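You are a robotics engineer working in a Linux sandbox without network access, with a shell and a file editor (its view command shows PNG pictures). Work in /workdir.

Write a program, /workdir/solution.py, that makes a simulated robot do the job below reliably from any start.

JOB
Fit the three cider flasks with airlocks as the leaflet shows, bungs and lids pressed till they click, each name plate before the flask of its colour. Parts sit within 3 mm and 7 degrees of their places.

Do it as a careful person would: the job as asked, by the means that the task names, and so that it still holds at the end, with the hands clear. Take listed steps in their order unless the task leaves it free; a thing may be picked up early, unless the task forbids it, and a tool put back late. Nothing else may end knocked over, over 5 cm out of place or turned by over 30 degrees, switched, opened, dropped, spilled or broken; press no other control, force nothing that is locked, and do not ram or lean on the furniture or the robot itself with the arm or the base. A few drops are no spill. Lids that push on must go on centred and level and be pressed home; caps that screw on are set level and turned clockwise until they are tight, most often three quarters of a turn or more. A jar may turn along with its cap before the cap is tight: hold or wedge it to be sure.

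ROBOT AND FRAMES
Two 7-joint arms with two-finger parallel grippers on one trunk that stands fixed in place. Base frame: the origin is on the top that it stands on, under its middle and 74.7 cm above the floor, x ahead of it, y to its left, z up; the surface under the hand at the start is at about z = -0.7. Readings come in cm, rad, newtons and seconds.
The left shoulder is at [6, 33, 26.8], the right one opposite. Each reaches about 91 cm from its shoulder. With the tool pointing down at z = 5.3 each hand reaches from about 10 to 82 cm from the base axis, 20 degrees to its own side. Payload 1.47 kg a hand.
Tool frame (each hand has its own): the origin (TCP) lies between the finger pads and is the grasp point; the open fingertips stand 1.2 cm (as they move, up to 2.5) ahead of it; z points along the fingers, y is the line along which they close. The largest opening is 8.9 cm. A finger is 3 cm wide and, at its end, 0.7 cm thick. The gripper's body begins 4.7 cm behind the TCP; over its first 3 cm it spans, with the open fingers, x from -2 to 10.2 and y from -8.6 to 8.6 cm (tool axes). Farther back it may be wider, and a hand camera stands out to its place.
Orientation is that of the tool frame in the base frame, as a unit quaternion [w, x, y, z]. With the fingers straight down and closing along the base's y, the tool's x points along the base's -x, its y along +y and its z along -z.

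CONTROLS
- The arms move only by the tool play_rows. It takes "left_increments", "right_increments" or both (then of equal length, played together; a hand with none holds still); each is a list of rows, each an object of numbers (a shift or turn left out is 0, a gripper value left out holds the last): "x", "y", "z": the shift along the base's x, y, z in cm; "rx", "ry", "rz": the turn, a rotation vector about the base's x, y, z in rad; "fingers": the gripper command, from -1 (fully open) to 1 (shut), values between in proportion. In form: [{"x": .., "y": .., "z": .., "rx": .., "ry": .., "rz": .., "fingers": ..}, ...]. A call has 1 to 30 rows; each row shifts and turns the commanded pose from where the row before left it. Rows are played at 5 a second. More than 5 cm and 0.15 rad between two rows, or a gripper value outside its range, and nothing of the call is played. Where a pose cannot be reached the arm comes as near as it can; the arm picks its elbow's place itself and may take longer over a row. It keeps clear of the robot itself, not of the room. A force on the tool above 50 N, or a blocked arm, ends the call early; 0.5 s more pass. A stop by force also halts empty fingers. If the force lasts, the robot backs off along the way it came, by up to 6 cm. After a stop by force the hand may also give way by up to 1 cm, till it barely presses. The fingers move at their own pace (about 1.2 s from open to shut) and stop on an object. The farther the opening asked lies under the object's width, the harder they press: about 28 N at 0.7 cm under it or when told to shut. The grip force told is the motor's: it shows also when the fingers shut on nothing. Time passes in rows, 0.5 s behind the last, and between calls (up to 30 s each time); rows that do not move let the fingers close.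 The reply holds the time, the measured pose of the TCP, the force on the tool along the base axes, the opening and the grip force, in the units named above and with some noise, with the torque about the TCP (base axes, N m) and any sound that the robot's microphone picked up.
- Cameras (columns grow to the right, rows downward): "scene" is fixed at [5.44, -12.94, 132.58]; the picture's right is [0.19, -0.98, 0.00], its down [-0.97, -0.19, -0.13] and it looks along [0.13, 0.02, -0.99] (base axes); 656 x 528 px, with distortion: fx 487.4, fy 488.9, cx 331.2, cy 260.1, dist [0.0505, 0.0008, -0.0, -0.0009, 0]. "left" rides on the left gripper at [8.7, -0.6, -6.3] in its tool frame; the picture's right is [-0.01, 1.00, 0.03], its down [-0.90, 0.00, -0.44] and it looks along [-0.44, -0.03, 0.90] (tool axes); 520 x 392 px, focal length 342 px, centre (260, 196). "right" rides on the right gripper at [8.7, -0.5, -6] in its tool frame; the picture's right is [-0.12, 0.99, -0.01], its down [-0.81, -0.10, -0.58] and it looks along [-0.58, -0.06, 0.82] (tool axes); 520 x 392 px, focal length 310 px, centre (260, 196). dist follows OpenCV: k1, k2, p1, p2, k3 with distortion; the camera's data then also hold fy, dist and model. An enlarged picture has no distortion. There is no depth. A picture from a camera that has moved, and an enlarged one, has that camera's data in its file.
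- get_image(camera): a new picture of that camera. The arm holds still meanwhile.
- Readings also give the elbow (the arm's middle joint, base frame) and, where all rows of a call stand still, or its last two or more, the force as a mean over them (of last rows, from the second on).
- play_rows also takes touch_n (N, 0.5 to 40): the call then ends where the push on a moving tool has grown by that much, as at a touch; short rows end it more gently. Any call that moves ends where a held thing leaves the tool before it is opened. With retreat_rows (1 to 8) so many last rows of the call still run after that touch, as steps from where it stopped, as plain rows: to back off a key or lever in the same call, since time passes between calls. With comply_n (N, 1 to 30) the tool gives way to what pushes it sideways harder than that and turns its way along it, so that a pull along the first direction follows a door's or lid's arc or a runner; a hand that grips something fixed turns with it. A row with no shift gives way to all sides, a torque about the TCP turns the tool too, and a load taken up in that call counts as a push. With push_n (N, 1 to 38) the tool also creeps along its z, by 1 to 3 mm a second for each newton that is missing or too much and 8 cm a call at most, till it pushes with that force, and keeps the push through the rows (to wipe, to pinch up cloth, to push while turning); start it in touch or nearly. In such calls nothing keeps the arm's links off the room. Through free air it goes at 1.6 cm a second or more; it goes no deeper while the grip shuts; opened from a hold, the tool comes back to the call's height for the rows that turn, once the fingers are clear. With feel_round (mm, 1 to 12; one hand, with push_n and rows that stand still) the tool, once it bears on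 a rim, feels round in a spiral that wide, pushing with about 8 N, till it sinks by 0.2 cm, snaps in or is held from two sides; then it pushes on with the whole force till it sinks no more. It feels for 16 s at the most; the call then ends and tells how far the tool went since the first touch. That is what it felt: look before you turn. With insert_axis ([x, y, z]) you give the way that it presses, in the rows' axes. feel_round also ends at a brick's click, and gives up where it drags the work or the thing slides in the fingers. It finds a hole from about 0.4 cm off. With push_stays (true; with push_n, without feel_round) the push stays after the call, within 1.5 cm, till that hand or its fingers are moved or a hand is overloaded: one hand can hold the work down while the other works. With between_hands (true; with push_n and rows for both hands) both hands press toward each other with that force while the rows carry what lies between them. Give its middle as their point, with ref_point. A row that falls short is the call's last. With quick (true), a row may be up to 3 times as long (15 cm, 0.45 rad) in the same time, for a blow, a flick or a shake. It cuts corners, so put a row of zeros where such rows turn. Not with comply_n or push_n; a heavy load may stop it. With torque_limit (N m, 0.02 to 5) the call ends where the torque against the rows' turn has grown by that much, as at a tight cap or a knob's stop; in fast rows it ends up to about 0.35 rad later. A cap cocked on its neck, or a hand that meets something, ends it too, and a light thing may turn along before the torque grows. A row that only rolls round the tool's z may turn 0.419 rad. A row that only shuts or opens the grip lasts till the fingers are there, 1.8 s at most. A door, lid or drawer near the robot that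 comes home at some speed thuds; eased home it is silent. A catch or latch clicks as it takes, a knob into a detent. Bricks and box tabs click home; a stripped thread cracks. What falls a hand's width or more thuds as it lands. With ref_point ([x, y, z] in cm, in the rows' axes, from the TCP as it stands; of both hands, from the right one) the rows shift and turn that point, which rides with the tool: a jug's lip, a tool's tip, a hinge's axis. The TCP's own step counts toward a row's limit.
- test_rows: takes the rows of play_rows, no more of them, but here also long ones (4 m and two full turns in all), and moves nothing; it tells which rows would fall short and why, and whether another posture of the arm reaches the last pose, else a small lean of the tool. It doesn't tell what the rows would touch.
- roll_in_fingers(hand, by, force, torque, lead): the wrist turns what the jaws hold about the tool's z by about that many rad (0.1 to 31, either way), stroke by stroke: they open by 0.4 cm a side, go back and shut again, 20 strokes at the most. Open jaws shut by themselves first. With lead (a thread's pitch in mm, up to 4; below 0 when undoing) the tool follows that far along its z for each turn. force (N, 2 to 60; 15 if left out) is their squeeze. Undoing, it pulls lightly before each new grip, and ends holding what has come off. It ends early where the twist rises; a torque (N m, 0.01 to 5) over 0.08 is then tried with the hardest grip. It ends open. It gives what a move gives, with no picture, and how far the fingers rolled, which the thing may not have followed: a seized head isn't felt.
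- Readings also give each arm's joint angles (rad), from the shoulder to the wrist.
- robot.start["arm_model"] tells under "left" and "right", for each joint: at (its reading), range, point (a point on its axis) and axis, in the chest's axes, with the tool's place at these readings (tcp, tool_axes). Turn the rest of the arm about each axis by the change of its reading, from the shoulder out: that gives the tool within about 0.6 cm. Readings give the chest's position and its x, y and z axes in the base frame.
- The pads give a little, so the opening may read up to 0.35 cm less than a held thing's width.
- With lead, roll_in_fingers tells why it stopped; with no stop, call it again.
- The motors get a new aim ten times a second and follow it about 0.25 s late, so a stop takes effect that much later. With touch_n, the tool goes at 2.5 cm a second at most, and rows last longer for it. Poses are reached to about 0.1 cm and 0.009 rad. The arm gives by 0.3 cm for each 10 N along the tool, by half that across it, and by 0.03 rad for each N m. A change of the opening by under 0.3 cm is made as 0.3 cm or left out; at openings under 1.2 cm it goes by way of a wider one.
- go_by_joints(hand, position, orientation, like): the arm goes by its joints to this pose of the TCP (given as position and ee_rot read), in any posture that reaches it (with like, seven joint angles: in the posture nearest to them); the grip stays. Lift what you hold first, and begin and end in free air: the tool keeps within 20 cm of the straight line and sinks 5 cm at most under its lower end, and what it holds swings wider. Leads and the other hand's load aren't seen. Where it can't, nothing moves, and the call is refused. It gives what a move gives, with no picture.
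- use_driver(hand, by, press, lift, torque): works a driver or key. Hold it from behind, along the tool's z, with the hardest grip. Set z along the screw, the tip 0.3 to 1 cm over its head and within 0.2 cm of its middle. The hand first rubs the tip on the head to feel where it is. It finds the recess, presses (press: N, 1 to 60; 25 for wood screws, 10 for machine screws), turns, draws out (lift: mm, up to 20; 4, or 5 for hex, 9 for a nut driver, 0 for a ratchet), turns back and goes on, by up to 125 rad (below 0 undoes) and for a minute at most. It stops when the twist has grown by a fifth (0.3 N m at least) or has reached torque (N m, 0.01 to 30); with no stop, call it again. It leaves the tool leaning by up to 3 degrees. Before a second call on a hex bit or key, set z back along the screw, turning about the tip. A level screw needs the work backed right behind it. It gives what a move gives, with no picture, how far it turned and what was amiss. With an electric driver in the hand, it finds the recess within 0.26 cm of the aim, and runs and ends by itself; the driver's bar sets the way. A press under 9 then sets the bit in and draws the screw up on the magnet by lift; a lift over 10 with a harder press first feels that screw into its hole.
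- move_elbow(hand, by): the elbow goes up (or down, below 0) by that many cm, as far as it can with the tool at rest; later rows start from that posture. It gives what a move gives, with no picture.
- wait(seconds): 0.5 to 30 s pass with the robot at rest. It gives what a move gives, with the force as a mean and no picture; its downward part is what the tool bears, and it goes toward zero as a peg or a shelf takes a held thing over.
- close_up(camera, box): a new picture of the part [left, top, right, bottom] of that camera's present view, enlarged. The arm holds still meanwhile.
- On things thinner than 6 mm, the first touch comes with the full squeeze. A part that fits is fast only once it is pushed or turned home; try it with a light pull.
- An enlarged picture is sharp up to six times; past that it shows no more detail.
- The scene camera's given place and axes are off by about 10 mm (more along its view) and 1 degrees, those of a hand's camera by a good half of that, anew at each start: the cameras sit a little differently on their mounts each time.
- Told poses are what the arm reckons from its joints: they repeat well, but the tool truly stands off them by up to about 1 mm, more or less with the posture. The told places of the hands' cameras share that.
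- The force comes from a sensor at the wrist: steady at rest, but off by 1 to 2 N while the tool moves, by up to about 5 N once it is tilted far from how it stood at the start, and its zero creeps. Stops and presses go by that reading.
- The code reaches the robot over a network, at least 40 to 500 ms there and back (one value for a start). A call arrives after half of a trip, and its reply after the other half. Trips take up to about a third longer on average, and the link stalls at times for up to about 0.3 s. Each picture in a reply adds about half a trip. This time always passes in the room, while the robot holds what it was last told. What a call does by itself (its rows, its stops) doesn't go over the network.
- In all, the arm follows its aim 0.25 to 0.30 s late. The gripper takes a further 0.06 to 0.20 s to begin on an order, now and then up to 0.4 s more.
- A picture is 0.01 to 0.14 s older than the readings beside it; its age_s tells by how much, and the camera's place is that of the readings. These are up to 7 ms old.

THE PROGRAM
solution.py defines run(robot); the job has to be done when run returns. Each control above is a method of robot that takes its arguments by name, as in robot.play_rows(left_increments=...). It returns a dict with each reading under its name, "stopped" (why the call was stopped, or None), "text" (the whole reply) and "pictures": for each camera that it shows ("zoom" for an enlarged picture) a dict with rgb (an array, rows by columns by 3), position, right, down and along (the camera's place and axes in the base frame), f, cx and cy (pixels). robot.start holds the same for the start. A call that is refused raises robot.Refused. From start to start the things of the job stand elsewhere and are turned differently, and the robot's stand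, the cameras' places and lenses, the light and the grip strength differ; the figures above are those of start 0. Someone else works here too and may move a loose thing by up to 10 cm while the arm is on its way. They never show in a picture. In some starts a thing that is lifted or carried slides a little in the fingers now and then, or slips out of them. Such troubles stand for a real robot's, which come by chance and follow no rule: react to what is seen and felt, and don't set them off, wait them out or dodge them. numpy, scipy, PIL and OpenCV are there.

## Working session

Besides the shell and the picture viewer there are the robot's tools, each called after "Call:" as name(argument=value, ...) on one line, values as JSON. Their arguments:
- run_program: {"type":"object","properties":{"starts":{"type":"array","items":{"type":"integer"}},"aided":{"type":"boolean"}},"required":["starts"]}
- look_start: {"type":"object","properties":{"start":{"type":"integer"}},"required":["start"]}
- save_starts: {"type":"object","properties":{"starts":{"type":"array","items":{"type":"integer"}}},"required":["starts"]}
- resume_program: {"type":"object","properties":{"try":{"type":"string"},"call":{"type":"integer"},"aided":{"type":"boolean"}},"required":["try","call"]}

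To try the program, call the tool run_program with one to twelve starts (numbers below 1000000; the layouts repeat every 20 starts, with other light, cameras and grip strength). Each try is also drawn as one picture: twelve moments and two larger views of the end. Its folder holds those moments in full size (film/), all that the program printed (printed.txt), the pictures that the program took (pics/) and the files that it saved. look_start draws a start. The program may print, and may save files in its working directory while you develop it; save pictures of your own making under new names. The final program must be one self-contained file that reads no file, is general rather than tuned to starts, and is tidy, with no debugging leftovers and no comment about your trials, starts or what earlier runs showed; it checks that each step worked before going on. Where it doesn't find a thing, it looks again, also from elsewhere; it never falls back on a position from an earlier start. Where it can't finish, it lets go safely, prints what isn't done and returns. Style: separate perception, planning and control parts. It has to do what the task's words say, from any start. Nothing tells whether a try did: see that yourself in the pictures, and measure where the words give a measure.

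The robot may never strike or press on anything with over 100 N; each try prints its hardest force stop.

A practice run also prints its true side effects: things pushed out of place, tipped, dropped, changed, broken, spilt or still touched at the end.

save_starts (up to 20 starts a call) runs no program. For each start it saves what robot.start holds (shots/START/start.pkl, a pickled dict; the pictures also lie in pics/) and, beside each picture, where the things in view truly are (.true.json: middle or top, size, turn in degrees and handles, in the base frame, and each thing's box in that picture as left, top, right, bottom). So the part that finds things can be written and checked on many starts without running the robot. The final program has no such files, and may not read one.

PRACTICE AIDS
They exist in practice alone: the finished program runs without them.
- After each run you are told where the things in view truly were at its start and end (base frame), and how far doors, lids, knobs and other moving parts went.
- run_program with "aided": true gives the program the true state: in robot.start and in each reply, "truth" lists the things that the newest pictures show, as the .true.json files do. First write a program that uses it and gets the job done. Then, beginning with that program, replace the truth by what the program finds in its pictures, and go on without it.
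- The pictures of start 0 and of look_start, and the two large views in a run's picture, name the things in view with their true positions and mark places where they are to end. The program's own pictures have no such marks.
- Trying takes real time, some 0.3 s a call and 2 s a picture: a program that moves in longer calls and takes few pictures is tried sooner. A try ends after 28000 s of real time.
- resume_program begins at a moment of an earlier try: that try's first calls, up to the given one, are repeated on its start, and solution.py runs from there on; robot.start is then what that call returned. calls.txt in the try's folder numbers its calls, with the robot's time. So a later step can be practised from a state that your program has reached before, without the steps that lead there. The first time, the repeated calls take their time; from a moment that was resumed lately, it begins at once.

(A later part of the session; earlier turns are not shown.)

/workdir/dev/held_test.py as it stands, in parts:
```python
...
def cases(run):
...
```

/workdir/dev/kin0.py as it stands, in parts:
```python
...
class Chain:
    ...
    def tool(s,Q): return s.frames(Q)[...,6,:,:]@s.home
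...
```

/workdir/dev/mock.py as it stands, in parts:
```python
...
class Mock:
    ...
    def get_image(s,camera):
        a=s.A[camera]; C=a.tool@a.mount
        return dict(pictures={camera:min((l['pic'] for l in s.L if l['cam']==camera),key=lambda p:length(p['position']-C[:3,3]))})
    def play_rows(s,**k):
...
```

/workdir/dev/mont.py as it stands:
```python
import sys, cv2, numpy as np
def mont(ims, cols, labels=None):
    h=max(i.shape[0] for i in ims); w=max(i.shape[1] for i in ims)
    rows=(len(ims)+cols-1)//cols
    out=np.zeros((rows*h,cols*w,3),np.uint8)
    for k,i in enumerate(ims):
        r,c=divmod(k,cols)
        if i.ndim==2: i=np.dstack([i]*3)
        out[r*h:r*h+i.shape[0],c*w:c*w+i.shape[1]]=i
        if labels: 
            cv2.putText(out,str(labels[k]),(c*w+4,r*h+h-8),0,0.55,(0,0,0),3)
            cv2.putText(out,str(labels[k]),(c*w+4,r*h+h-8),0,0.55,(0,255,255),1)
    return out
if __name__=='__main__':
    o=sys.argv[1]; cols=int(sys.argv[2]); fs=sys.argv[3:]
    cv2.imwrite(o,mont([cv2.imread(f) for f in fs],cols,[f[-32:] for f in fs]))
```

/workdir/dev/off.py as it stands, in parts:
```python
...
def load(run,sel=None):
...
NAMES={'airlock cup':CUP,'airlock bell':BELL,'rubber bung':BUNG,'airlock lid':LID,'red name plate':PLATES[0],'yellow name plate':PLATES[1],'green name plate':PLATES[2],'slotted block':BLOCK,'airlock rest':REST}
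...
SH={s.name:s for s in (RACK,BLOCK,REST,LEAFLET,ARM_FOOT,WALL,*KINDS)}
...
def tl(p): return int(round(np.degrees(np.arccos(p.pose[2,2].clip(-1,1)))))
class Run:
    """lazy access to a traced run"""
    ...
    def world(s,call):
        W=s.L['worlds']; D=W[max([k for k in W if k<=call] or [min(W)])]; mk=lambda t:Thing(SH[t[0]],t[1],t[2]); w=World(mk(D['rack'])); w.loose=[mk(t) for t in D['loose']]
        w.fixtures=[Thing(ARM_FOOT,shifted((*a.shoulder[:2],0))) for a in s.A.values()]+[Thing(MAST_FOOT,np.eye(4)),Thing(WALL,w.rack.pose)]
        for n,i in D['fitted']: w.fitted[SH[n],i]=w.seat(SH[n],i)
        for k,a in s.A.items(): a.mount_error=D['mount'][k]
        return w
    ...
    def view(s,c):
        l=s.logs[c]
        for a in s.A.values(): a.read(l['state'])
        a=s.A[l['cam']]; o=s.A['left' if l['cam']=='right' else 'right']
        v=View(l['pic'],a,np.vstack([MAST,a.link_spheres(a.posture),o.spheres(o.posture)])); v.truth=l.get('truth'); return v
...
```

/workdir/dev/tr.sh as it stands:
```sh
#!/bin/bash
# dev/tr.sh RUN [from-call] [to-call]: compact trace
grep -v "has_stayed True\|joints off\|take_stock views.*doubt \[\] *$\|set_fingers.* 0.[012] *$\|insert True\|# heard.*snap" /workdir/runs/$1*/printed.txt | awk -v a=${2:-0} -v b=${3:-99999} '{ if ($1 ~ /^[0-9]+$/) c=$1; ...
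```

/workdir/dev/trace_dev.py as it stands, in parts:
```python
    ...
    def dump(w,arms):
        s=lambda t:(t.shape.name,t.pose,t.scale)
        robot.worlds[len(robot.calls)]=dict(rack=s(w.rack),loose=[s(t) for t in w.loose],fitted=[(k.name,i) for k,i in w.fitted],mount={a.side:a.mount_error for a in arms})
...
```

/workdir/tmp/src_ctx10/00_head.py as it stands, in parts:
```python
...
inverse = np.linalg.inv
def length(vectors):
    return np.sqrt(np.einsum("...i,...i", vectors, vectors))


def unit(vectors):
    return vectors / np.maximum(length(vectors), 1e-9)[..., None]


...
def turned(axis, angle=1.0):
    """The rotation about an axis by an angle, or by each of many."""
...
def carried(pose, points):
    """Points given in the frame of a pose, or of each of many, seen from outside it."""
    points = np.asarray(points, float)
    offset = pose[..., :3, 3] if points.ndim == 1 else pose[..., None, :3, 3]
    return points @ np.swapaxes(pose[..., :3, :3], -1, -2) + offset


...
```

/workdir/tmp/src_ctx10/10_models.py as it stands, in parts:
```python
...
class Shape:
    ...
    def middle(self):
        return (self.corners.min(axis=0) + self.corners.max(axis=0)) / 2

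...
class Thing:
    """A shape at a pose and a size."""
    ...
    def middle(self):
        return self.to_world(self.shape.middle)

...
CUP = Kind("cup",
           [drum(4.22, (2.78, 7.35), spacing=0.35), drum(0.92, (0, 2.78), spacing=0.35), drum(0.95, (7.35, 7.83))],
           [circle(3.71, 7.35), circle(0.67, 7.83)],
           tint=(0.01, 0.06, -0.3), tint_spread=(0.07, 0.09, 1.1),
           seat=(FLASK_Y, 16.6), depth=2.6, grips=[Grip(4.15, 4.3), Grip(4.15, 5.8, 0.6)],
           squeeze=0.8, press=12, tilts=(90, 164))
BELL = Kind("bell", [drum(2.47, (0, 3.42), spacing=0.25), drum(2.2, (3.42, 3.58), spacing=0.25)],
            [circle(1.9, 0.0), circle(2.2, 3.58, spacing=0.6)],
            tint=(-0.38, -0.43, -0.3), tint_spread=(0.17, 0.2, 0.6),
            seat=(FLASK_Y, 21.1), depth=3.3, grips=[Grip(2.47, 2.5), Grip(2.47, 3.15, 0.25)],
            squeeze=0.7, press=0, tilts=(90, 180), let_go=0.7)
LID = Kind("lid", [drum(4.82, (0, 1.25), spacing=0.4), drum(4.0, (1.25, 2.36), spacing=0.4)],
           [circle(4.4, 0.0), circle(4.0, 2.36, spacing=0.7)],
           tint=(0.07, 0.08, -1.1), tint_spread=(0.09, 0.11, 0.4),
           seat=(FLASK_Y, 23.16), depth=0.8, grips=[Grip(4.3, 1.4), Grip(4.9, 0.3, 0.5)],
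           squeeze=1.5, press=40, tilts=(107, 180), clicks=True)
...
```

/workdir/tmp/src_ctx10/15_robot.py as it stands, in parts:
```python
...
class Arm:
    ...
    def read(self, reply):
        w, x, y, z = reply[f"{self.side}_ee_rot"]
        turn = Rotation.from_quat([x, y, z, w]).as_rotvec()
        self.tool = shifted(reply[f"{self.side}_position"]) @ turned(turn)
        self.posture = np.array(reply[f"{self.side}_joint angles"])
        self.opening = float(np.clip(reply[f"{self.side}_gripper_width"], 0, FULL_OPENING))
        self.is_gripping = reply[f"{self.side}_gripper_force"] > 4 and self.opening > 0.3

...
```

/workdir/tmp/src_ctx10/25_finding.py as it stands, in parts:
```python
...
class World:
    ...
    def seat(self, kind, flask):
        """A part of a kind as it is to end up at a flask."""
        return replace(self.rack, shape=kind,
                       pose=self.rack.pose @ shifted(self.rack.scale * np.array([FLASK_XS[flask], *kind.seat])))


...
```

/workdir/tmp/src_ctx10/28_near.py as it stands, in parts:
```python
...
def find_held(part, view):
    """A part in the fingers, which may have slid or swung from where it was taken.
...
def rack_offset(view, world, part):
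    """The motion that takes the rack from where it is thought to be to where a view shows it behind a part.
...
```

```bash
cd /workdir/dev; cat held_test.py | head -60; ./tr.sh 028_start113 466 480
```

```text
"""re-runs the first find_held of each transfer; prior = true pick pose + logged follow_up error"""
from off import *
def cases(run):
    R=Run(run); part=None
    for ln in R.txt.splitlines():
        m=re.match(r' *(\d+) +\d+ (\w+) (.*)',ln)
        if not m: continue
        c=int(m[1])
        if m[2]=='next_transfer': part=None; load=None
        if m[2]=='follow_up' and part is None:
            k,p,t=re.match(r'(.*?)@\[(.*?)\]/(\d+)',m[3]).groups(); k=SH[k]; p=np.array(p.split(),float); w=R.world(c)
            tt=[x for x in R.logs[c]['truth'] or [] if NAMES.get(x['name']) is k]
            if int(t) or not tt: part=False; continue
            part=thing_of(min(tt,key=lambda x:length(x['centre']-p)),w.rack.scale,w.table); true0=part.middle; part.pose=shifted(p-part.middle)@part.pose
        if m[2]=='set_fingers' and part and load is None:
            side='left' if 'left_increments' in R.L['calls'][c-1][1] else 'right'; a=R.A[side]; a.read(R.L['calls'][c-1][2])
            ih=inverse(a.tool)@part.pose; load=replace(part,pose=shifted(-replace(part,pose=ih).middle*Y)@ih); true0=carried(inverse(a.tool),true0)
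        if m[2]=='find_held' and part and load:
            w=R.world(c); v=R.view(c); p=replace(load,pose=v.tool@load.pose); tt=[x for x in v.truth if NAMES.get(x['name']) is p.shape]; part=False
            if tt: t=min(tt,key=lambda x:length(x['centre']-p.middle)); yield c,w,v,p,np.array(t['centre']),carried(inverse(v.tool),t['centre'])-true0
if __name__=='__main__':
  for run in sys.argv[1:]:
    for c,w,v,p,t,slide in cases(run):
        r=find_held(p,v); R3=v.tool[:3,:3]; e=(r.middle-t)@R3
        if length(e)>0.2 or length(slide[[0,2]])>0.2 or length(difference(p.pose,r.pose)[1])>.03: print(run,c,p.shape.name[:6],'true slide',slide[[0,2]],'moved',(r.middle-p.middle)@R3,round(np.degrees(length(difference(p.pose,r.pose)[1]))),'err',e)
 468 731 set_fingers 3.02 -> 4.68 27.6 
 475 740 find_held moved [0.02 0.02 0.03] 0.2deg err[0.08 0.01 -0.11]/0 
 475 740 rack_offset [-0.12 -0.04 -0.02] 
 477 743 sink 4.0 -> 0.31 c5 
 478 745 sink 28.0 -> -0.08 c6 
All three flasks are fitted.
 # calls 484 pics 79 sim 754 robot wall 812 own 114
```

```bash
cd /workdir/dev; cat > centre_cases.py <<'E'
"""collects the looks at held lids and bells over their cups, with the truth"""
from off import *
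from held_test import cases
out=[]
for d in sorted(glob.glob('/workdir/runs/02[2-58]_*')+glob.glob('/workdir/runs/0[3-9]*')+glob.glob('/workdir/runs/029*')):
    run=d.split('/')[-1]
    try: R=Run(run)
    except Exception: continue
    if R.L['calls'][0][0]=='old' or not R.L['log'][0]['truth']: continue
    C=R.L['calls']
    for c,w,v,p,t,slide in cases(run):
        if p.shape not in (LID,BELL) or p.middle[2]<20: continue
        a=v.arm; offs=[]; cups=[]
        for j in range(c-3,c+1):
            r=C[j][2]
            if not isinstance(r,dict) or 'left_position' not in r or j<c-1 and 0: continue
            T=r.get('truth') or []; a.read(r)
            tt=[x for x in T if NAMES.get(x['name']) is p.shape and length(x['centre']-a.tool[:3,3])<4.5]
            if tt: offs.append(carried(inverse(a.tool),tt[0]['centre']))
        offs.append(carried(inverse(v.tool),t))
        for j in range(c-1,min(c+6,len(C))):
            r=C[j][2]
            if isinstance(r,dict): cups+=[x['centre'] for x in r.get('truth') or [] if x['name']=='airlock cup' and length((x['centre']-p.middle)[:2])<2]
        if not cups: continue
        out.append(dict(run=run,c=c,prior=(p.shape.name,p.pose,p.scale),held=carried(v.tool,np.mean(offs,0)),cup=np.mean(cups,0),slide=slide))
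pickle.dump(out,open('/workdir/data/centre.pkl','wb')); print(len(out))
E
python centre_cases.py
cat > centre_test.py <<'E'
from off import *
def each():
    R=None
    for D in pickle.load(open('/workdir/data/centre.pkl','rb')):
        if R is None or not R.dir.endswith(D['run']): R=Run(D['run'])
        w=R.world(D['c']); v=R.view(D['c']); p=Thing(SH[D['prior'][0]],*D['prior'][1:])
        i=min(range(3),key=lambda i:length((w.seat(CUP,i).middle-p.middle)[:2]))
        y=v.tool[:3,1]; y=unit(y*(1,1,0)); x=np.cross(y,-Z)
        yield D,w,v,p,i,np.array([x,y,Z]).T
def report(f):
    E={LID:[],BELL:[]}
    for D,w,v,p,i,A in each():
        held,cup=f(w,v,p,i); eh=(held.middle-D['held'])@A; ec=(cup.middle-D['cup'])@A; E[p.shape].append(np.r_[eh,ec,eh-ec])
        print(D['run'][-3:],D['c'],p.shape.name[:3],v.arm.side[0],'tilt%3d'%tl(v.tool@turned(X,np.pi)),'held',eh,'cup',ec,'diff',eh-ec,'*'*int(length((eh-ec)[:2])/.05))
    for k,e in E.items(): e=np.array(e); print(k.name,'mean',e.mean(0).round(3),'\n    sd',e.std(0).round(3),'rms',np.sqrt((e[:,6:8]**2).sum(1).mean()).round(3))
def now(w,v,p,i):
    held=find_held(p,v); cup=w.seat(CUP,i); return held,replace(cup,pose=rack_offset(v,w,held)@cup.pose)
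if __name__=='__main__': np.set_printoptions(precision=3,formatter={'float':lambda x:'%+.2f'%x}); report(now)
E
python centre_test.py
```

```text
73Traceback (most recent call last):
  File "/workdir/dev/centre_test.py", line 18, in <module>
    if __name__=='__main__': np.set_printoptions(precision=3,formatter={'float':lambda x:'%+.2f'%x}); report(now)
                                                                                                      ~~~~~~^^^^^
  File "/workdir/dev/centre_test.py", line 14, in report
    print(D['run'][-3:],D['c'],p.shape.name[:3],v.arm.side[0],'tilt%3d'%tl(v.tool@turned(X,np.pi)),'held',eh,'cup',ec,'diff',eh-ec,'*'*int(length((eh-ec)[:2])/.05))
                                                                        ~~^^^^^^^^^^^^^^^^^^^^^^^^
  File "/workdir/dev/off.py", line 85, in tl
    def tl(p): return int(round(np.degrees(np.arccos(p.pose[2,2].clip(-1,1)))))
                                                     ^^^^^^
AttributeError: 'numpy.ndarray' object has no attribute 'pose'
```

```bash
cd /workdir/dev; sed -i "s/tl(v.tool@turned(X,np.pi))/np.degrees(np.arccos(-v.tool[2,2].clip(-1,1)))/" centre_test.py; python centre_test.py
```

```text
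102 371 bel r tilt 14 held [-0.10 -0.05 +0.01] cup [-0.08 +0.02 +0.09] diff [-0.02 -0.08 -0.08] *
102 395 bel r tilt  0 held [-0.17 +0.00 +0.03] cup [-0.02 -0.05 +0.08] diff [-0.15 +0.05 -0.06] ***
102 419 bel r tilt 15 held [-0.08 -0.04 +0.04] cup [-0.01 -0.01 +0.11] diff [-0.06 -0.03 -0.07] *
102 443 lid r tilt 15 held [-0.07 +0.00 +0.01] cup [+0.02 -0.02 +0.16] diff [-0.09 +0.03 -0.15] *
102 467 lid r tilt  0 held [-0.08 +0.01 -0.03] cup [-0.10 -0.01 +0.05] diff [+0.01 +0.02 -0.07] 
102 494 lid r tilt 14 held [-0.05 +0.02 -0.00] cup [-0.05 -0.09 +0.12] diff [-0.01 +0.11 -0.13] **
103 499 bel r tilt 15 held [-0.13 +0.02 +0.05] cup [-0.02 +0.04 +0.16] diff [-0.11 -0.02 -0.11] **
103 523 bel r tilt  0 held [-0.13 -0.01 +0.02] cup [-0.13 -0.05 +0.09] diff [-0.00 +0.03 -0.08] 
103 547 bel r tilt  0 held [-0.09 -0.00 +0.04] cup [-0.16 +0.01 +0.09] diff [+0.07 -0.01 -0.05] *
103 573 lid l tilt 15 held [-0.06 +0.01 -0.05] cup [-0.09 +0.06 +0.18] diff [+0.03 -0.05 -0.23] *
103 596 lid l tilt  0 held [-0.15 +0.04 -0.05] cup [-0.14 +0.02 +0.03] diff [-0.02 +0.01 -0.08] 
103 623 lid r tilt 15 held [-0.10 +0.02 +0.00] cup [-0.11 +0.02 +0.10] diff [+0.01 -0.00 -0.10] 
115 511 bel r tilt  0 held [-0.03 +0.02 +0.00] cup [-0.12 +0.04 +0.05] diff [+0.10 -0.02 -0.05] *
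115 535 bel r tilt  0 held [-0.04 +0.03 -0.02] cup [-0.20 +0.01 -0.04] diff [+0.16 +0.02 +0.02] ***
115 559 bel r tilt  0 held [-0.05 +0.01 -0.00] cup [-0.12 -0.04 +0.06] diff [+0.07 +0.05 -0.06] *
115 583 lid r tilt 14 held [+0.10 -0.02 -0.07] cup [-0.02 -0.06 +0.04] diff [+0.11 +0.03 -0.11] **
115 606 lid r tilt 14 held [+0.09 -0.03 -0.04] cup [-0.00 -0.03 +0.02] diff [+0.10 -0.01 -0.06] *
115 630 lid r tilt  0 held [+0.18 -0.04 -0.04] cup [-0.02 -0.06 -0.03] diff [+0.20 +0.02 -0.01] ***
101 292 bel l tilt  0 held [-0.15 +0.00 -0.00] cup [-0.13 +0.01 +0.07] diff [-0.01 -0.01 -0.07] 
101 316 bel l tilt  0 held [-0.11 +0.01 -0.02] cup [-0.12 +0.05 +0.02] diff [+0.02 -0.05 -0.04] 
101 357 bel l tilt 15 held [-0.06 -0.07 +0.01] cup [+0.02 -0.04 +0.10] diff [-0.08 -0.03 -0.09] *
101 381 lid l tilt 15 held [-0.04 -0.09 -0.08] cup [-0.07 -0.05 -0.02] diff [+0.03 -0.04 -0.07] *
101 404 lid l tilt  0 held [-0.06 -0.03 -0.10] cup [-0.13 -0.07 +0.04] diff [+0.07 +0.04 -0.14] *
101 427 lid l tilt  0 held [-0.04 -0.04 -0.05] cup [-0.06 -0.04 +0.05] diff [+0.01 +0.00 -0.09] 
110 329 bel l tilt 29 held [-0.07 -0.05 -0.04] cup [-0.02 +0.04 -0.09] diff [-0.05 -0.09 +0.05] *
110 354 bel l tilt  0 held [-0.04 -0.03 +0.02] cup [-0.08 +0.01 +0.04] diff [+0.04 -0.04 -0.02] *
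110 379 bel l tilt 14 held [-0.05 -0.07 +0.05] cup [-0.12 -0.05 -0.04] diff [+0.06 -0.02 +0.09] *
110 406 lid r tilt  0 held [+0.06 +0.02 -0.04] cup [-0.04 +0.02 +0.04] diff [+0.10 +0.01 -0.08] **
110 431 lid l tilt  0 held [+0.03 -0.03 -0.02] cup [-0.05 +0.02 -0.00] diff [+0.08 -0.05 -0.02] *
110 473 lid l tilt 14 held [-0.01 -0.10 -0.03] cup [-0.16 -0.07 -0.11] diff [+0.15 -0.04 +0.08] ***
112 529 bel r tilt  0 held [-0.06 -0.02 +0.01] cup [-0.08 -0.05 +0.04] diff [+0.02 +0.04 -0.03] 
112 553 bel r tilt  0 held [-0.15 +0.01 -0.05] cup [-0.16 -0.08 +0.03] diff [+0.00 +0.09 -0.08] *
112 577 lid r tilt  0 held [-0.01 -0.02 -0.02] cup [-0.12 -0.04 +0.04] diff [+0.10 +0.02 -0.07] **
104 307 bel r tilt  0 held [+0.03 +0.00 -0.03] cup [-0.09 +0.06 -0.05] diff [+0.12 -0.06 +0.02] **
104 331 bel r tilt  0 held [-0.00 +0.05 -0.08] cup [-0.08 -0.01 -0.09] diff [+0.08 +0.07 +0.01] **
104 360 bel r tilt  0 held [+0.01 -0.00 -0.06] cup [-0.01 -0.04 -0.02] diff [+0.02 +0.04 -0.04] 
104 384 lid r tilt  0 held [+0.13 -0.01 -0.10] cup [-0.01 +0.05 -0.04] diff [+0.14 -0.06 -0.05] **
104 407 lid r tilt 14 held [+0.07 +0.06 -0.06] cup [-0.08 +0.06 -0.07] diff [+0.15 +0.00 +0.01] **
104 430 lid r tilt  0 held [+0.03 +0.04 -0.17] cup [-0.04 +0.01 -0.07] diff [+0.07 +0.03 -0.10] *
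106 285 bel r tilt  0 held [-0.12 +0.02 +0.03] cup [-0.02 -0.03 +0.09] diff [-0.10 +0.05 -0.06] **
106 309 bel r tilt 14 held [-0.18 +0.03 +0.02] cup [-0.10 +0.02 +0.12] diff [-0.08 +0.01 -0.10] *
106 333 lid r tilt  0 held [-0.13 +0.01 -0.05] cup [-0.12 +0.05 +0.06] diff [-0.01 -0.04 -0.11] 
106 356 lid r tilt  0 held [-0.08 +0.04 -0.03] cup [-0.09 +0.02 +0.11] diff [+0.01 +0.02 -0.14] 
107 305 bel r tilt  0 held [-0.04 +0.06 +0.01] cup [+0.03 +0.02 +0.06] diff [-0.07 +0.04 -0.05] *
107 329 bel r tilt 14 held [-0.06 -0.03 +0.05] cup [-0.15 -0.03 +0.04] diff [+0.09 -0.00 +0.01] *
107 353 bel r tilt  0 held [-0.02 -0.02 +0.06] cup [-0.12 -0.02 +0.10] diff [+0.10 +0.00 -0.04] **
107 377 lid r tilt  0 held [-0.01 -0.04 -0.05] cup [-0.07 -0.06 +0.03] diff [+0.06 +0.02 -0.08] *
107 400 lid r tilt  0 held [+0.03 -0.03 -0.03] cup [-0.07 -0.03 -0.01] diff [+0.10 -0.00 -0.02] **
107 423 lid r tilt  0 held [+0.05 -0.04 -0.01] cup [-0.07 -0.01 +0.04] diff [+0.11 -0.03 -0.05] **
108 417 bel r tilt 14 held [-0.11 +0.07 -0.04] cup [-0.18 +0.04 -0.03] diff [+0.07 +0.03 -0.01] *
108 441 bel r tilt  0 held [-0.08 +0.11 -0.02] cup [-0.18 +0.13 -0.02] diff [+0.10 -0.01 +0.00] **
108 465 bel r tilt  0 held [-0.08 +0.10 -0.04] cup [-0.23 +0.08 -0.09] diff [+0.15 +0.02 +0.05] ***
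108 489 lid r tilt  0 held [-0.05 +0.04 -0.07] cup [-0.10 +0.07 -0.06] diff [+0.05 -0.02 -0.01] *
108 512 lid r tilt  0 held [-0.10 +0.06 -0.14] cup [-0.19 +0.06 -0.06] diff [+0.09 -0.00 -0.08] *
108 537 lid r tilt  0 held [-0.04 +0.10 -0.10] cup [-0.11 +0.09 -0.12] diff [+0.07 +0.01 +0.02] *
109 283 bel r tilt  0 held [+0.03 -0.04 +0.04] cup [-0.11 -0.06 +0.05] diff [+0.14 +0.02 -0.00] **
109 309 bel l tilt  0 held [-0.21 -0.00 +0.08] cup [-0.15 -0.03 +0.19] diff [-0.06 +0.02 -0.11] *
109 335 bel r tilt  0 held [-0.00 -0.07 +0.03] cup [-0.10 -0.05 +0.04] diff [+0.10 -0.02 -0.01] **
109 359 lid r tilt  0 held [+0.13 -0.09 -0.05] cup [-0.11 -0.09 -0.01] diff [+0.24 -0.01 -0.05] ****
109 382 lid r tilt  0 held [+0.05 -0.07 -0.07] cup [-0.11 -0.09 -0.03] diff [+0.17 +0.02 -0.03] ***
109 405 lid r tilt  0 held [+0.03 -0.06 -0.13] cup [-0.08 -0.01 -0.01] diff [+0.11 -0.05 -0.12] **
111 389 bel l tilt 45 held [-0.00 -0.00 -0.01] cup [-0.05 +0.05 +0.05] diff [+0.05 -0.06 -0.06] *
111 415 bel r tilt 14 held [-0.06 -0.02 -0.01] cup [-0.12 -0.08 +0.01] diff [+0.06 +0.05 -0.01] *
111 439 bel r tilt 15 held [-0.07 -0.05 -0.04] cup [-0.12 -0.04 -0.01] diff [+0.04 -0.01 -0.03] 
111 463 lid r tilt  0 held [-0.03 -0.00 -0.02] cup [-0.15 +0.02 +0.01] diff [+0.12 -0.02 -0.03] **
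111 486 lid r tilt  0 held [-0.02 +0.00 -0.01] cup [-0.13 +0.03 +0.03] diff [+0.11 -0.03 -0.04] **
111 511 lid l tilt 15 held [-0.01 +0.01 -0.01] cup [-0.13 +0.00 +0.08] diff [+0.12 +0.00 -0.09] **
113 338 bel l tilt  0 held [+0.03 -0.01 -0.04] cup [-0.11 +0.00 -0.08] diff [+0.14 -0.01 +0.05] **
113 362 bel l tilt  0 held [+0.02 -0.00 -0.04] cup [-0.14 +0.02 -0.07] diff [+0.17 -0.03 +0.03] ***
113 386 bel l tilt  0 held [+0.00 -0.01 -0.04] cup [-0.10 -0.02 -0.12] diff [+0.10 +0.01 +0.07] **
113 427 lid l tilt  0 held [+0.04 +0.00 -0.11] cup [-0.00 -0.05 -0.15] diff [+0.04 +0.06 +0.04] *
113 450 lid l tilt  0 held [+0.05 -0.01 -0.14] cup [+0.04 -0.09 -0.04] diff [+0.01 +0.08 -0.10] *
113 475 lid l tilt  0 held [+0.11 +0.02 -0.08] cup [-0.06 -0.06 -0.14] diff [+0.18 +0.08 +0.05] ***
lid mean [+0.00 -0.01 -0.06 -0.08 -0.01 +0.01 +0.08 +0.01 -0.07] 
    sd [+0.08 +0.04 +0.04 +0.05 +0.05 +0.08 +0.07 +0.04 +0.06] rms 0.11
bell mean [-0.07 -0.00 +0.00 -0.10 -0.00 +0.03 +0.04 +0.00 -0.03] 
    sd [+0.06 +0.04 +0.04 +0.06 +0.05 +0.07 +0.08 +0.04 +0.05] rms 0.098
```

```bash
cd /workdir
cat > dev/x_fling.py <<'E'
import numpy as np, signal
def run(robot):
    signal.alarm(900)
    np.set_printoptions(precision=2,suppress=True)
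    S={}
    def play(rows,**k):
        r=robot.play_rows(left_increments=rows,**k); S['r']=r; S['p']=np.array(r['left_position']); return r
    def state():
        T={t['name'].split()[-1]:t for t in S['r']['truth'] if np.hypot(*(np.array(t['centre'][:2])-(35,10.2)))<2 and t['centre'][2]>12}
        f=lambda n:np.subtract(T[n]['centre'],T['cup']['centre'])[:2].round(1)
        return f"bell{f('bell')}/{T['bell']['tilt']} lid{f('lid')} cup{T['cup']['centre']} p{S['p']} F{S['r']['left_force']} {S['r'].get('heard','')}"
    def go(p,n=1,**k):
        d=(np.array(p)-S['p'])/n; play([dict(x=float(d[0]),y=float(d[1]),z=float(d[2]))]*n,**k)
    def down(z,stride,**k):
        d=z-S['p'][2]; n=int(np.ceil(abs(d)/stride)); play([dict(z=float(d/n))]*n,**k)
    robot.get_image(camera='left'); play([{}]); print(state())
    c=np.array([35.02,10.2,0])
    for name,stride,k in (('steps',0,{}),('base',.25,dict(touch_n=4)),('slow',.05,dict(touch_n=4)),('fast',3,{}),('comply',.25,dict(comply_n=1))):
        for o in ((-.2,0),(.2,0),(0,-.2),(0,.2))[:2 if name=='steps' else 4]:
            go(c+(*o,29.3)); print(name,o,state())
            if stride: down(28.2,stride,**k); print('    down',state())
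            else:
                for z in np.arange(29.0,28.05,-.1): play([dict(z=-.3 if z>28.95 else -.1)]); print('    step',state())
            down(29.3,.4); print('    up  ',state(),flush=True)
E
cp dev/x_fling.py solution.py; grep -n "get_image" runs/028_start113/calls.txt | tail -2
```

```text
463:463 727.1 s get_image
473:473 739.5 s get_image
```

Call:
resume_program(try="028_start113", call=473, aided=true)

```text
start 113: the program ran to its end; ended at 815 s after 74 calls; force stops 0; side effects: tf lid is still touched; picture: runs/029_start113/film.png
truly, at the start (base frame, cm): airlock cup middle [36.1, 51.3, 3.8], turned 108.0 degrees; airlock bell middle [28.9, -30.7, 1.6], turned -175.0 degrees; red name plate middle [33.9, -17.9, 2.7], turned 96.0 degrees; airlock cup middle [51.7, 58.1, 3.8], turned 65.0 degrees; airlock bell middle [17.7, 68.7, 1.6], turned 80.0 degrees; yellow name plate middle [34.7, -26.1, 2.7], turned -84.0 degrees; airlock cup middle [47.7, 68.8, 3.8], turned -50.0 degrees; airlock bell middle [49.2, 26.3, 1.6], turned -25.0 degrees; green name plate middle [33.1, -9.8, 2.7], turned -84.0 degrees; rubber bung middle [49.8, 8.4, 1.3], turned -134.0 degrees; airlock lid middle [40.2, 59.0, 1.0], turned -90.0 degrees; rubber bung middle [47.6, -9.1, 1.3], turned -79.0 degrees; airlock lid middle [46.9, -23.3, 1.0], turned 109.0 degrees; rubber bung middle [41.0, 66.8, 1.3], turned 124.0 degrees; airlock lid middle [58.4, 42.6, 1.0], turned 172.0 degrees; airlock rest middle [27.8, 57.8, 1.2], turned -93.0 degrees
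truly, at the end (base frame, cm): airlock cup middle [35.0, 10.2, 21.3], turned 45.0 degrees; airlock bell middle [35.1, 10.7, 23.8], turned -165.0 degrees; red name plate middle [22.8, 35.6, 2.6], turned 95.0 degrees; airlock cup middle [33.1, 36.3, 21.3], turned 39.0 degrees; airlock bell middle [33.9, 23.3, 23.8], turned -12.0 degrees; yellow name plate middle [23.8, 22.5, 2.6], turned -86.0 degrees; airlock cup middle [34.0, 23.3, 21.3], turned -104.0 degrees; green name plate middle [24.7, 9.5, 2.6], turned -86.0 degrees; rubber bung middle [33.1, 36.4, 18.3], turned -100.0 degrees; airlock lid middle [33.2, 54.8, 1.0], turned -47.0 degrees; rubber bung middle [35.0, 10.2, 18.3], turned -78.0 degrees; airlock lid middle [35.0, 10.3, 25.5], turned 134.0 degrees; rubber bung middle [34.1, 23.3, 18.3], turned 49.0 degrees; airlock lid middle [33.1, 36.3, 25.4], turned 155.0 degrees; slotted block middle [33.9, -17.9, 0.5], turned -84.0 degrees
.7, -0.1] 
fast (-0.2, 0) bell[-0.2 -0.3]/12 lid[-0.2  0. ] cup[34.9, 10.1, 21.3] p[34.74 10.19 29.3 ] F[0.5, 0.6, -0.1] 
    down bell[ 0.  -0.2]/3 lid[-0.1 -0.1] cup[35.0, 10.2, 21.3] p[34.96 10.19 28.73] F[2.3, 1.8, 7.6] 
    up   bell[-0.1 -0.2]/2 lid[-0.1  0. ] cup[34.9, 10.2, 21.3] p[34.79 10.2  28.81] F[1.3, 1.1, 1.5] 
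fast (0.2, 0) bell[ 0.  -0.3]/0 lid[ 0.2 -0.1] cup[35.0, 10.2, 21.2] p[35.2  10.18 29.28] F[0.0, 0.8, 0.0] 
    down bell[ 0.3 -0.2]/5 lid[0.1 0. ] cup[35.1, 10.1, 21.3] p[35.17 10.16 28.73] F[-3.3, 2.5, 9.0] 
    up   bell[ 0.3 -0.2]/5 lid[0. 0.] cup[35.1, 10.1, 21.3] p[35.14 10.18 28.76] F[-0.7, 1.1, 1.3] 
fast (0, -0.2) bell[ 0.2 -0.2]/6 lid[ 0.  -0.1] cup[35.1, 10.1, 21.2] p[35.12 10.04 29.29] F[0.1, 0.5, -0.3] 
    down bell[ 0.1 -0.3]/5 lid[0. 0.] cup[35.1, 10.1, 21.3] p[35.12 10.08 28.7 ] F[-1.1, 4.2, 9.0] 
    up   bell[ 0.1 -0.5]/5 lid[-0.1 -0.2] cup[35.1, 10.1, 21.3] p[35.08  9.99 28.84] F[0.4, 1.1, 0.4] 
fast (0, 0.2) bell[ 0.2 -0.3]/0 lid[0.  0.2] cup[35.0, 10.2, 21.2] p[35.05 10.42 29.29] F[0.2, 0.3, 0.2] 
    down bell[0.2 0.4]/5 lid[0.1 0.1] cup[35.0, 10.2, 21.3] p[35.12 10.31 28.71] F[-0.9, 0.4, 8.2] 
    up   bell[0.2 0.4]/4 lid[0.  0.1] cup[35.0, 10.2, 21.3] p[35.05 10.39 28.76] F[0.2, -0.2, 1.0] 
comply (-0.2, 0) bell[0.  0.4]/2 lid[-0.3  0. ] cup[35.0, 10.2, 21.3] p[34.77 10.26 29.32] F[0.7, 0.5, 0.1] 
    down bell[-0.3  0.3]/3 lid[-0.1  0. ] cup[35.0, 10.2, 21.3] p[34.93 10.22 28.73] F[2.1, 1.4, 8.0] 
    up   bell[-0.3  0.3]/3 lid[-0.1  0. ] cup[34.9, 10.2, 21.3] p[34.83 10.26 28.81] F[1.3, 0.7, 0.8] 
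comply (0.2, 0) bell[-0.1  0.3]/0 lid[ 0.2 -0.1] cup[35.0, 10.2, 21.2] p[35.2  10.15 29.3 ] F[0.2, 0.6, -0.2] 
    down bell[0.1 0.3]/0 lid[0. 0.] cup[35.1, 10.1, 21.3] p[35.19 10.13 28.73] F[-2.8, 2.6, 8.8] 
    up   bell[0.1 0.3]/0 lid[0. 0.] cup[35.1, 10.1, 21.3] p[35.16 10.14 28.76] F[-0.3, 0.9, 0.9] 
comply (0, -0.2) bell[0.1 0.3]/0 lid[-0.1 -0.1] cup[35.1, 10.1, 21.2] p[35.06 10.02 29.3 ] F[0.3, 0.5, -0.4] 
    down bell[ 0.  -0.1]/0 lid[ 0.  -0.1] cup[35.1, 10.1, 21.3] p[35.12 10.08 28.73] F[-0.6, 4.2, 8.7] 
    up   bell[ 0.  -0.2]/1 lid[ 0.  -0.1] cup[35.0, 10.1, 21.3] p[35.02 10.07 28.76] F[0.6, 1.0, 0.6] 
comply (0, 0.2) bell[0. 0.]/0 lid[0.  0.3] cup[35.0, 10.1, 21.2] p[35.06 10.43 29.32] F[0.3, 0.4, 0.0] 
    down bell[0.  0.4]/4 lid[0.  0.1] cup[35.1, 10.2, 21.3] p[35.13 10.33 28.72] F[-0.5, -0.2, 7.7] 
    up   bell[0.1 0.5]/4 lid[0.  0.1] cup[35.0, 10.2, 21.3] p[35.06 10.39 28.76] F[0.3, 0.0, 0.3]
```

```bash
cd /workdir; head -52 runs/029_start113/printed.txt
```

```text
bell[0.  0.1]/0 lid[-0.1  0. ] cup[35.0, 10.2, 21.3] p[35.01 10.29 29.84] F[0.0, 0.4, -0.1] 
steps (-0.2, 0) bell[0.  0.1]/0 lid[-0.3 -0.1] cup[35.0, 10.2, 21.3] p[34.81 10.19 29.3 ] F[0.0, 0.6, 0.0] 
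    step bell[0.  0.1]/0 lid[-0.2 -0.1] cup[35.0, 10.2, 21.3] p[34.82 10.17 29.  ] F[0.0, 0.5, 0.0] 
    step bell[0.  0.1]/0 lid[-0.3 -0.1] cup[35.0, 10.2, 21.3] p[34.82 10.16 28.9 ] F[0.2, 0.5, -0.1] 
    step bell[0.  0.1]/0 lid[-0.2 -0.1] cup[35.0, 10.2, 21.3] p[34.8  10.17 28.79] F[0.1, 0.5, 0.4] 
    step bell[0.  0.2]/0 lid[-0.2 -0.1] cup[35.0, 10.2, 21.2] p[34.83 10.18 28.68] F[0.3, 0.5, 0.3] 
    step bell[0.  0.2]/0 lid[-0.2  0. ] cup[35.0, 10.2, 21.2] p[34.81 10.17 28.57] F[0.4, 0.4, 0.3] 
    step bell[0.  0.2]/0 lid[-0.2  0. ] cup[35.0, 10.2, 21.2] p[34.82 10.18 28.45] F[0.4, 0.3, 0.2] 
    step bell[0.  0.2]/0 lid[-0.2  0. ] cup[35.0, 10.2, 21.3] p[34.82 10.19 28.45] F[0.2, 0.4, 0.0] 
    step bell[0.  0.2]/1 lid[-0.2  0. ] cup[35.0, 10.2, 21.3] p[34.83 10.18 28.33] F[0.3, 0.4, 0.0] 
    step bell[-0.3 -0.2]/5 lid[-0.1  0. ] cup[34.9, 10.2, 21.3] p[34.84 10.18 28.27] F[0.2, 0.4, 0.5] 
    step bell[-0.4 -0.3]/2 lid[-0.1 -0.1] cup[34.9, 10.2, 21.3] p[34.86 10.17 28.24] F[0.6, 0.4, 1.8] 
    up   bell[-0.3 -0.2]/4 lid[-0.3  0. ] cup[35.0, 10.2, 21.3] p[34.81 10.22 29.11] F[0.1, 0.6, -0.2] 
steps (0.2, 0) bell[-0.3 -0.2]/4 lid[0.1 0. ] cup[35.0, 10.2, 21.3] p[35.18 10.22 29.37] F[-0.1, 0.4, -0.2] 
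    step bell[-0.3 -0.2]/4 lid[0.1 0. ] cup[35.0, 10.2, 21.3] p[35.16 10.2  29.01] F[0.0, 0.5, 0.0] 
    step bell[-0.3 -0.2]/3 lid[ 0.2 -0.1] cup[35.0, 10.2, 21.3] p[35.24 10.12 28.92] F[0.0, 0.6, 0.0] 
    step bell[-0.4 -0.2]/2 lid[ 0.2 -0.1] cup[35.0, 10.2, 21.3] p[35.24 10.12 28.9 ] F[0.0, 0.8, 1.8] 
    step bell[-0.4 -0.2]/2 lid[ 0.2 -0.1] cup[35.0, 10.2, 21.3] p[35.23 10.13 28.89] F[0.3, 0.7, 2.5] 
    step bell[-0.4 -0.2]/2 lid[ 0.2 -0.1] cup[35.0, 10.2, 21.3] p[35.26 10.16 28.85] F[0.2, 1.5, 4.0] 
    step bell[-0.2 -0.3]/4 lid[0. 0.] cup[35.1, 10.1, 21.3] p[35.2  10.13 28.49] F[0.2, 0.7, -0.2] 
    step bell[ 0.  -0.3]/5 lid[0. 0.] cup[35.1, 10.1, 21.3] p[35.21 10.18 28.42] F[0.1, 0.8, 0.4] 
    step bell[ 0.1 -0.3]/4 lid[0. 0.] cup[35.1, 10.1, 21.3] p[35.22 10.14 28.36] F[-0.1, 0.8, 0.9] 
    step bell[ 0.1 -0.3]/5 lid[0.1 0. ] cup[35.1, 10.1, 21.3] p[35.23 10.13 28.33] F[-0.2, 0.7, 2.2] 
    step bell[ 0.1 -0.3]/5 lid[0.1 0. ] cup[35.1, 10.1, 21.3] p[35.23 10.12 28.32] F[-0.6, 1.0, 4.1] 
    up   bell[ 0.  -0.3]/3 lid[0. 0.] cup[35.1, 10.1, 21.3] p[35.19 10.2  29.15] F[0.1, 0.4, 0.0] 
base (-0.2, 0) bell[ 0.  -0.3]/3 lid[-0.3  0. ] cup[35.1, 10.1, 21.3] p[34.83 10.11 29.23] F[0.2, 0.6, -0.1] 
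    down bell[ 0.  -0.1]/18 lid[-0.1 -0.1] cup[35.0, 10.2, 21.3] p[34.93 10.1  28.67] F[0.8, 0.4, 1.3] 
    up   bell[ 0.1 -0.4]/3 lid[-0.2  0. ] cup[35.0, 10.2, 21.3] p[34.83 10.19 29.23] F[0.2, 0.5, -0.2] 
base (0.2, 0) bell[ 0.1 -0.4]/3 lid[0.2 0. ] cup[35.0, 10.2, 21.3] p[35.24 10.17 29.34] F[0.2, 0.6, 0.1] 
    down bell[ 0.  -0.4]/4 lid[0. 0.] cup[35.1, 10.1, 21.3] p[35.25 10.22 28.82] F[-0.2, 0.8, 1.1] 
    up   bell[ 0.  -0.3]/4 lid[0. 0.] cup[35.1, 10.1, 21.3] p[35.27 10.18 29.29] F[0.4, 0.7, 0.0] 
base (0, -0.2) bell[-0.1 -0.5]/6 lid[-0.1 -0.1] cup[35.0, 10.1, 21.3] p[34.98 10.02 29.27] F[0.3, 0.8, -0.2] 
    down bell[ 0.  -0.5]/1 lid[ 0.  -0.1] cup[35.0, 10.1, 21.3] p[35.06 10.08 28.83] F[0.4, 0.5, -0.1] 
    up   bell[-0.1 -0.4]/6 lid[-0.1 -0.1] cup[35.0, 10.1, 21.3] p[34.98 10.02 29.32] F[0.2, 0.7, 0.0] 
base (0, 0.2) bell[ 0.  -0.4]/4 lid[-0.1  0.2] cup[35.0, 10.1, 21.3] p[34.99 10.39 29.31] F[0.1, 0.5, -0.1] 
    down bell[ 0.  -0.2]/18 lid[0. 0.] cup[35.0, 10.2, 21.2] p[35.04 10.28 28.95] F[0.1, 0.7, 0.6] 
    up   bell[-0.1 -0.2]/15 lid[-0.1  0.1] cup[35.0, 10.2, 21.3] p[34.99 10.39 29.28] F[0.3, 0.7, 0.0] 
slow (-0.2, 0) bell[-0.1 -0.3]/13 lid[-0.2 -0.1] cup[35.0, 10.2, 21.3] p[34.89 10.17 29.27] F[0.4, 0.6, 0.0] 
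    down bell[-0.1 -0.2]/18 lid[-0.1 -0.1] cup[35.0, 10.2, 21.3] p[34.94 10.16 28.86] F[0.5, 0.4, 1.0] 
    up   bell[-0.2 -0.4]/8 lid[-0.2  0. ] cup[35.0, 10.2, 21.3] p[34.84 10.21 29.28] F[0.3, 0.8, 0.2] 
slow (0.2, 0) bell[-0.1 -0.4]/5 lid[ 0.2 -0.1] cup[35.0, 10.2, 21.3] p[35.25 10.18 29.31] F[0.2, 0.6, -0.3] 
    down bell[-0.1 -0.2]/18 lid[ 0.  -0.1] cup[35.1, 10.2, 21.3] p[35.21 10.14 28.86] F[-0.2, 0.9, 1.0] 
    up   bell[-0.1 -0.2]/15 lid[ 0.  -0.1] cup[35.1, 10.2, 21.3] p[35.24 10.13 29.28] F[0.1, 0.5, -0.1] 
slow (0, -0.2) bell[-0.1 -0.2]/16 lid[-0.1 -0.1] cup[35.0, 10.1, 21.3] p[35.03 10.01 29.26] F[0.3, 0.8, 0.0] 
    down bell[ 0.  -0.1]/18 lid[ 0.  -0.1] cup[35.0, 10.1, 21.3] p[35.07 10.05 28.86] F[0.2, 0.9, 1.0] 
    up   bell[-0.1 -0.2]/10 lid[ 0.  -0.1] cup[35.0, 10.1, 21.3] p[35.08 10.05 29.24] F[0.3, 1.0, 0.1] 
slow (0, 0.2) bell[-0.1 -0.4]/6 lid[-0.1  0.1] cup[35.0, 10.2, 21.2] p[34.99 10.4  29.33] F[0.3, 0.6, 0.0] 
    down bell[-0.1  0. ]/16 lid[-0.1  0.1] cup[35.0, 10.2, 21.3] p[35.03 10.38 28.89] F[0.7, -0.3, 1.4] 
    up   bell[-0.1 -0.2]/12 lid[-0.1  0.1] cup[35.0, 10.2, 21.3] p[35.   10.41 29.27] F[0.2, 0.7, -0.1] 
fast (-0.2, 0) bell[-0.2 -0.3]/12 lid[-0.2  0. ] cup[34.9, 10.1, 21.3] p[34.74 10.19 29.3 ] F[0.5, 0.6, -0.1] 
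    down bell[ 0.  -0.2]/3 lid[-0.1 -0.1] cup[35.0, 10.2, 21.3] p[34.96 10.19 28.73] F[2.3, 1.8, 7.6] 
    up   bell[-0.1 -0.2]/2 lid[-0.1  0. ] cup[34.9, 10.2, 21.3] p[34.79 10.2  28.81] F[1.3, 1.1, 1.5] 
```

```bash
cd /workdir
cat > dev/x_fling.py <<'E'
import numpy as np, signal
def run(robot):
    signal.alarm(900)
    np.set_printoptions(precision=2,suppress=True)
    S={}
    def play(rows,**k):
        r=robot.play_rows(left_increments=rows,**k); S['r']=r; S['p']=np.array(r['left_position']); return r
    def state():
        T={t['name'].split()[-1]:t for t in S['r']['truth'] if np.hypot(*(np.array(t['centre'][:2])-(35,10.2)))<2 and t['centre'][2]>12}
        f=lambda n:np.subtract(T[n]['centre'],T['cup']['centre'])[:2].round(1)
        return f"bell{f('bell')}/{T['bell']['tilt']} lid{f('lid')}{T['lid']['centre'][2]}/{T['lid']['tilt']} cup{T['cup']['centre']} p{S['p']} F{S['r']['left_force']} {S['r'].get('heard','')}"
    def go(p,n=1,**k):
        d=(np.array(p)-S['p'])/n; play([dict(x=float(d[0]),y=float(d[1]),z=float(d[2]))]*n,**k)
    def down(z,stride,**k):
        d=z-S['p'][2]; n=int(np.ceil(abs(d)/stride)); play([dict(z=float(d/n))]*n,**k)
    def fingers(w): play([dict(fingers=1-2*w/8.88)]*2)
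    robot.get_image(camera='left'); play([{}]); print(state())
    c=np.array([35.02,10.23,0]); x=np.array([.83,.56,0]); y=np.array([.56,-.83,0])
    for o in ((-.17,0),(.17,0),(.17,.05),(-.17,-.05),(-.17,0),(.17,0),(.17,0),(-.17,0)):
        a=c+o[0]*x+o[1]*y
        go(a+(0,0,29.2)); go(a+(0,0,29.0)); print(o,state())
        down(28.45,.25,touch_n=4); print('    down',state())
        fingers(5.3); print('    open',state())
        fingers(3.0); print('    shut',state()); c=c+((S['p']-c)@x)*x
        down(27.3,.25,touch_n=6); print('    push',state())
        down(29.4,.4); print('    up  ',state(),flush=True)
E
cp dev/x_fling.py solution.py
```

```text
(no output)
```

Call:
resume_program(try="028_start113", call=473, aided=true)

```text
start 113: the program ran to its end; ended at 801 s after 58 calls; force stops 0; side effects: tf lid is still touched; picture: runs/030_start113/film.png
truly, at the start (base frame, cm): airlock cup middle [36.1, 51.3, 3.8], turned 108.0 degrees; airlock bell middle [28.9, -30.7, 1.6], turned -175.0 degrees; red name plate middle [33.9, -17.9, 2.7], turned 96.0 degrees; airlock cup middle [51.7, 58.1, 3.8], turned 65.0 degrees; airlock bell middle [17.7, 68.7, 1.6], turned 80.0 degrees; yellow name plate middle [34.7, -26.1, 2.7], turned -84.0 degrees; airlock cup middle [47.7, 68.8, 3.8], turned -50.0 degrees; airlock bell middle [49.2, 26.3, 1.6], turned -25.0 degrees; green name plate middle [33.1, -9.8, 2.7], turned -84.0 degrees; rubber bung middle [49.8, 8.4, 1.3], turned -134.0 degrees; airlock lid middle [40.2, 59.0, 1.0], turned -90.0 degrees; rubber bung middle [47.6, -9.1, 1.3], turned -79.0 degrees; airlock lid middle [46.9, -23.3, 1.0], turned 109.0 degrees; rubber bung middle [41.0, 66.8, 1.3], turned 124.0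 degrees; airlock lid middle [58.4, 42.6, 1.0], turned 172.0 degrees; airlock rest middle [27.8, 57.8, 1.2], turned -93.0 degrees
truly, at the end (base frame, cm): airlock cup middle [35.1, 10.0, 21.4], turned 43.0 degrees; airlock bell middle [35.1, 10.2, 23.9], turned -140.0 degrees; red name plate middle [22.8, 35.6, 2.6], turned 95.0 degrees; airlock cup middle [33.1, 36.3, 21.3], turned 39.0 degrees; airlock bell middle [33.9, 23.3, 23.8], turned -12.0 degrees; yellow name plate middle [23.8, 22.5, 2.6], turned -86.0 degrees; airlock cup middle [34.0, 23.3, 21.3], turned -104.0 degrees; green name plate middle [24.7, 9.5, 2.6], turned -86.0 degrees; rubber bung middle [33.1, 36.4, 18.3], turned -100.0 degrees; airlock lid middle [33.2, 54.8, 1.0], turned -47.0 degrees; rubber bung middle [35.0, 10.2, 18.3], turned -78.0 degrees; airlock lid middle [35.3, 9.8, 25.7], turned 108.0 degrees; rubber bung middle [34.1, 23.3, 18.3], turned 49.0 degrees; airlock lid middle [33.1, 36.3, 25.4], turned 155.0 degrees; slotted block middle [33.9, -17.9, 0.5], turned -84.0 degrees
3] p[34.83 10.11 28.96] F[0.3, 0.6, 0.0] 
    down bell[-0.2  0. ]/17 lid[-0.1 -0.1]25.7/2 cup[35.0, 10.2, 21.3] p[34.86 10.07 28.92] F[0.2, 0.6, 0.3] 
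    open bell[0.  0.1]/17 lid[0.1 0. ]25.7/3 cup[35.0, 10.2, 21.3] p[34.86 10.06 28.92] F[0.0, 0.6, 0.0] 
    shut bell[0.  0.1]/18 lid[0. 0.]25.7/3 cup[35.0, 10.2, 21.3] p[34.86 10.06 28.92] F[0.1, 0.4, 0.0] 
    push bell[0.  0.1]/18 lid[0. 0.]25.6/3 cup[35.0, 10.2, 21.2] p[34.89 10.02 28.91] F[0.0, 0.4, 0.4] 
    up   bell[-0.1  0.2]/16 lid[0.  0.1]26.1/3 cup[35.0, 10.2, 21.3] p[34.82 10.13 29.35] F[0.2, 0.4, 0.0] 
(0.17, 0) bell[0.  0.2]/16 lid[0.1 0. ]25.7/3 cup[35.0, 10.3, 21.3] p[34.94 10.19 29.01] F[0.2, 0.4, -0.1] 
    down bell[0.  0.2]/18 lid[0.1 0.1]25.7/3 cup[35.0, 10.2, 21.3] p[34.94 10.08 28.91] F[0.0, 0.5, 0.1] 
    open bell[0.  0.1]/17 lid[0.1 0. ]25.7/3 cup[35.0, 10.2, 21.3] p[35.03 10.15 28.9 ] F[0.2, 0.7, -0.1] 
    shut bell[0.  0.1]/18 lid[0.  0.1]25.6/3 cup[35.0, 10.2, 21.3] p[35.   10.17 28.89] F[0.1, 0.7, -0.1] 
    push bell[0.  0.1]/18 lid[0. 0.]25.6/3 cup[35.0, 10.2, 21.2] p[35.02 10.15 28.89] F[-0.1, 0.8, 0.3] 
    up   bell[0.  0.1]/16 lid[0. 0.]26.2/3 cup[35.0, 10.2, 21.3] p[34.99 10.17 29.4 ] F[0.2, 0.8, -0.2] 
(0.17, 0) bell[-0.1  0.2]/18 lid[0.  0.1]25.7/3 cup[35.1, 10.2, 21.3] p[35.08 10.24 28.98] F[0.2, 0.4, -0.1] 
    down bell[0.  0.2]/18 lid[0.  0.1]25.7/3 cup[35.1, 10.2, 21.3] p[35.1  10.2  28.89] F[0.1, 0.6, 0.0] 
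    open bell[0.  0.1]/17 lid[0.1 0. ]25.6/4 cup[35.0, 10.2, 21.3] p[35.17 10.27 28.9 ] F[0.2, 0.6, 0.0] 
    shut bell[0.  0.1]/18 lid[0. 0.]25.6/3 cup[35.0, 10.2, 21.3] p[35.17 10.27 28.9 ] F[0.3, 0.5, -0.1] 
    push bell[0.  0.1]/18 lid[0.1 0. ]25.6/3 cup[35.0, 10.2, 21.2] p[35.19 10.24 28.89] F[0.2, 0.4, 0.4] 
    up   bell[-0.2  0.2]/9 lid[0. 0.]26.1/3 cup[35.0, 10.2, 21.3] p[35.17 10.27 29.37] F[0.2, 0.7, -0.2] 
(-0.17, 0) bell[-0.2  0.2]/14 lid[-0.1  0. ]25.7/3 cup[35.0, 10.2, 21.3] p[35.04 10.27 28.97] F[0.5, 0.6, -0.3] 
    down bell[-0.1  0.1]/17 lid[0. 0.]25.6/4 cup[35.0, 10.2, 21.3] p[35.11 10.23 28.9 ] F[0.5, 0.6, 0.5] 
    open bell[0.  0.1]/17 lid[0. 0.]25.6/4 cup[35.0, 10.2, 21.3] p[35.03 10.18 28.88] F[0.2, 0.5, 0.0] 
    shut bell[0.  0.2]/1 lid[ 0.2 -0.2]25.7/6 cup[35.1, 10.0, 21.4] p[34.95 10.25 29.34] F[-1.1, 1.7, 3.1] 
    push bell[-0.1  0.2]/1 lid[ 0.2 -0.2]25.7/7 cup[35.1, 10.0, 21.4] p[34.93 10.26 29.35] F[-0.9, 1.6, 2.8] 
    up   bell[0.  0.2]/1 lid[ 0.2 -0.2]25.7/7 cup[35.1, 10.0, 21.4] p[34.93 10.25 29.35] F[-0.9, 1.6, 2.9]
```

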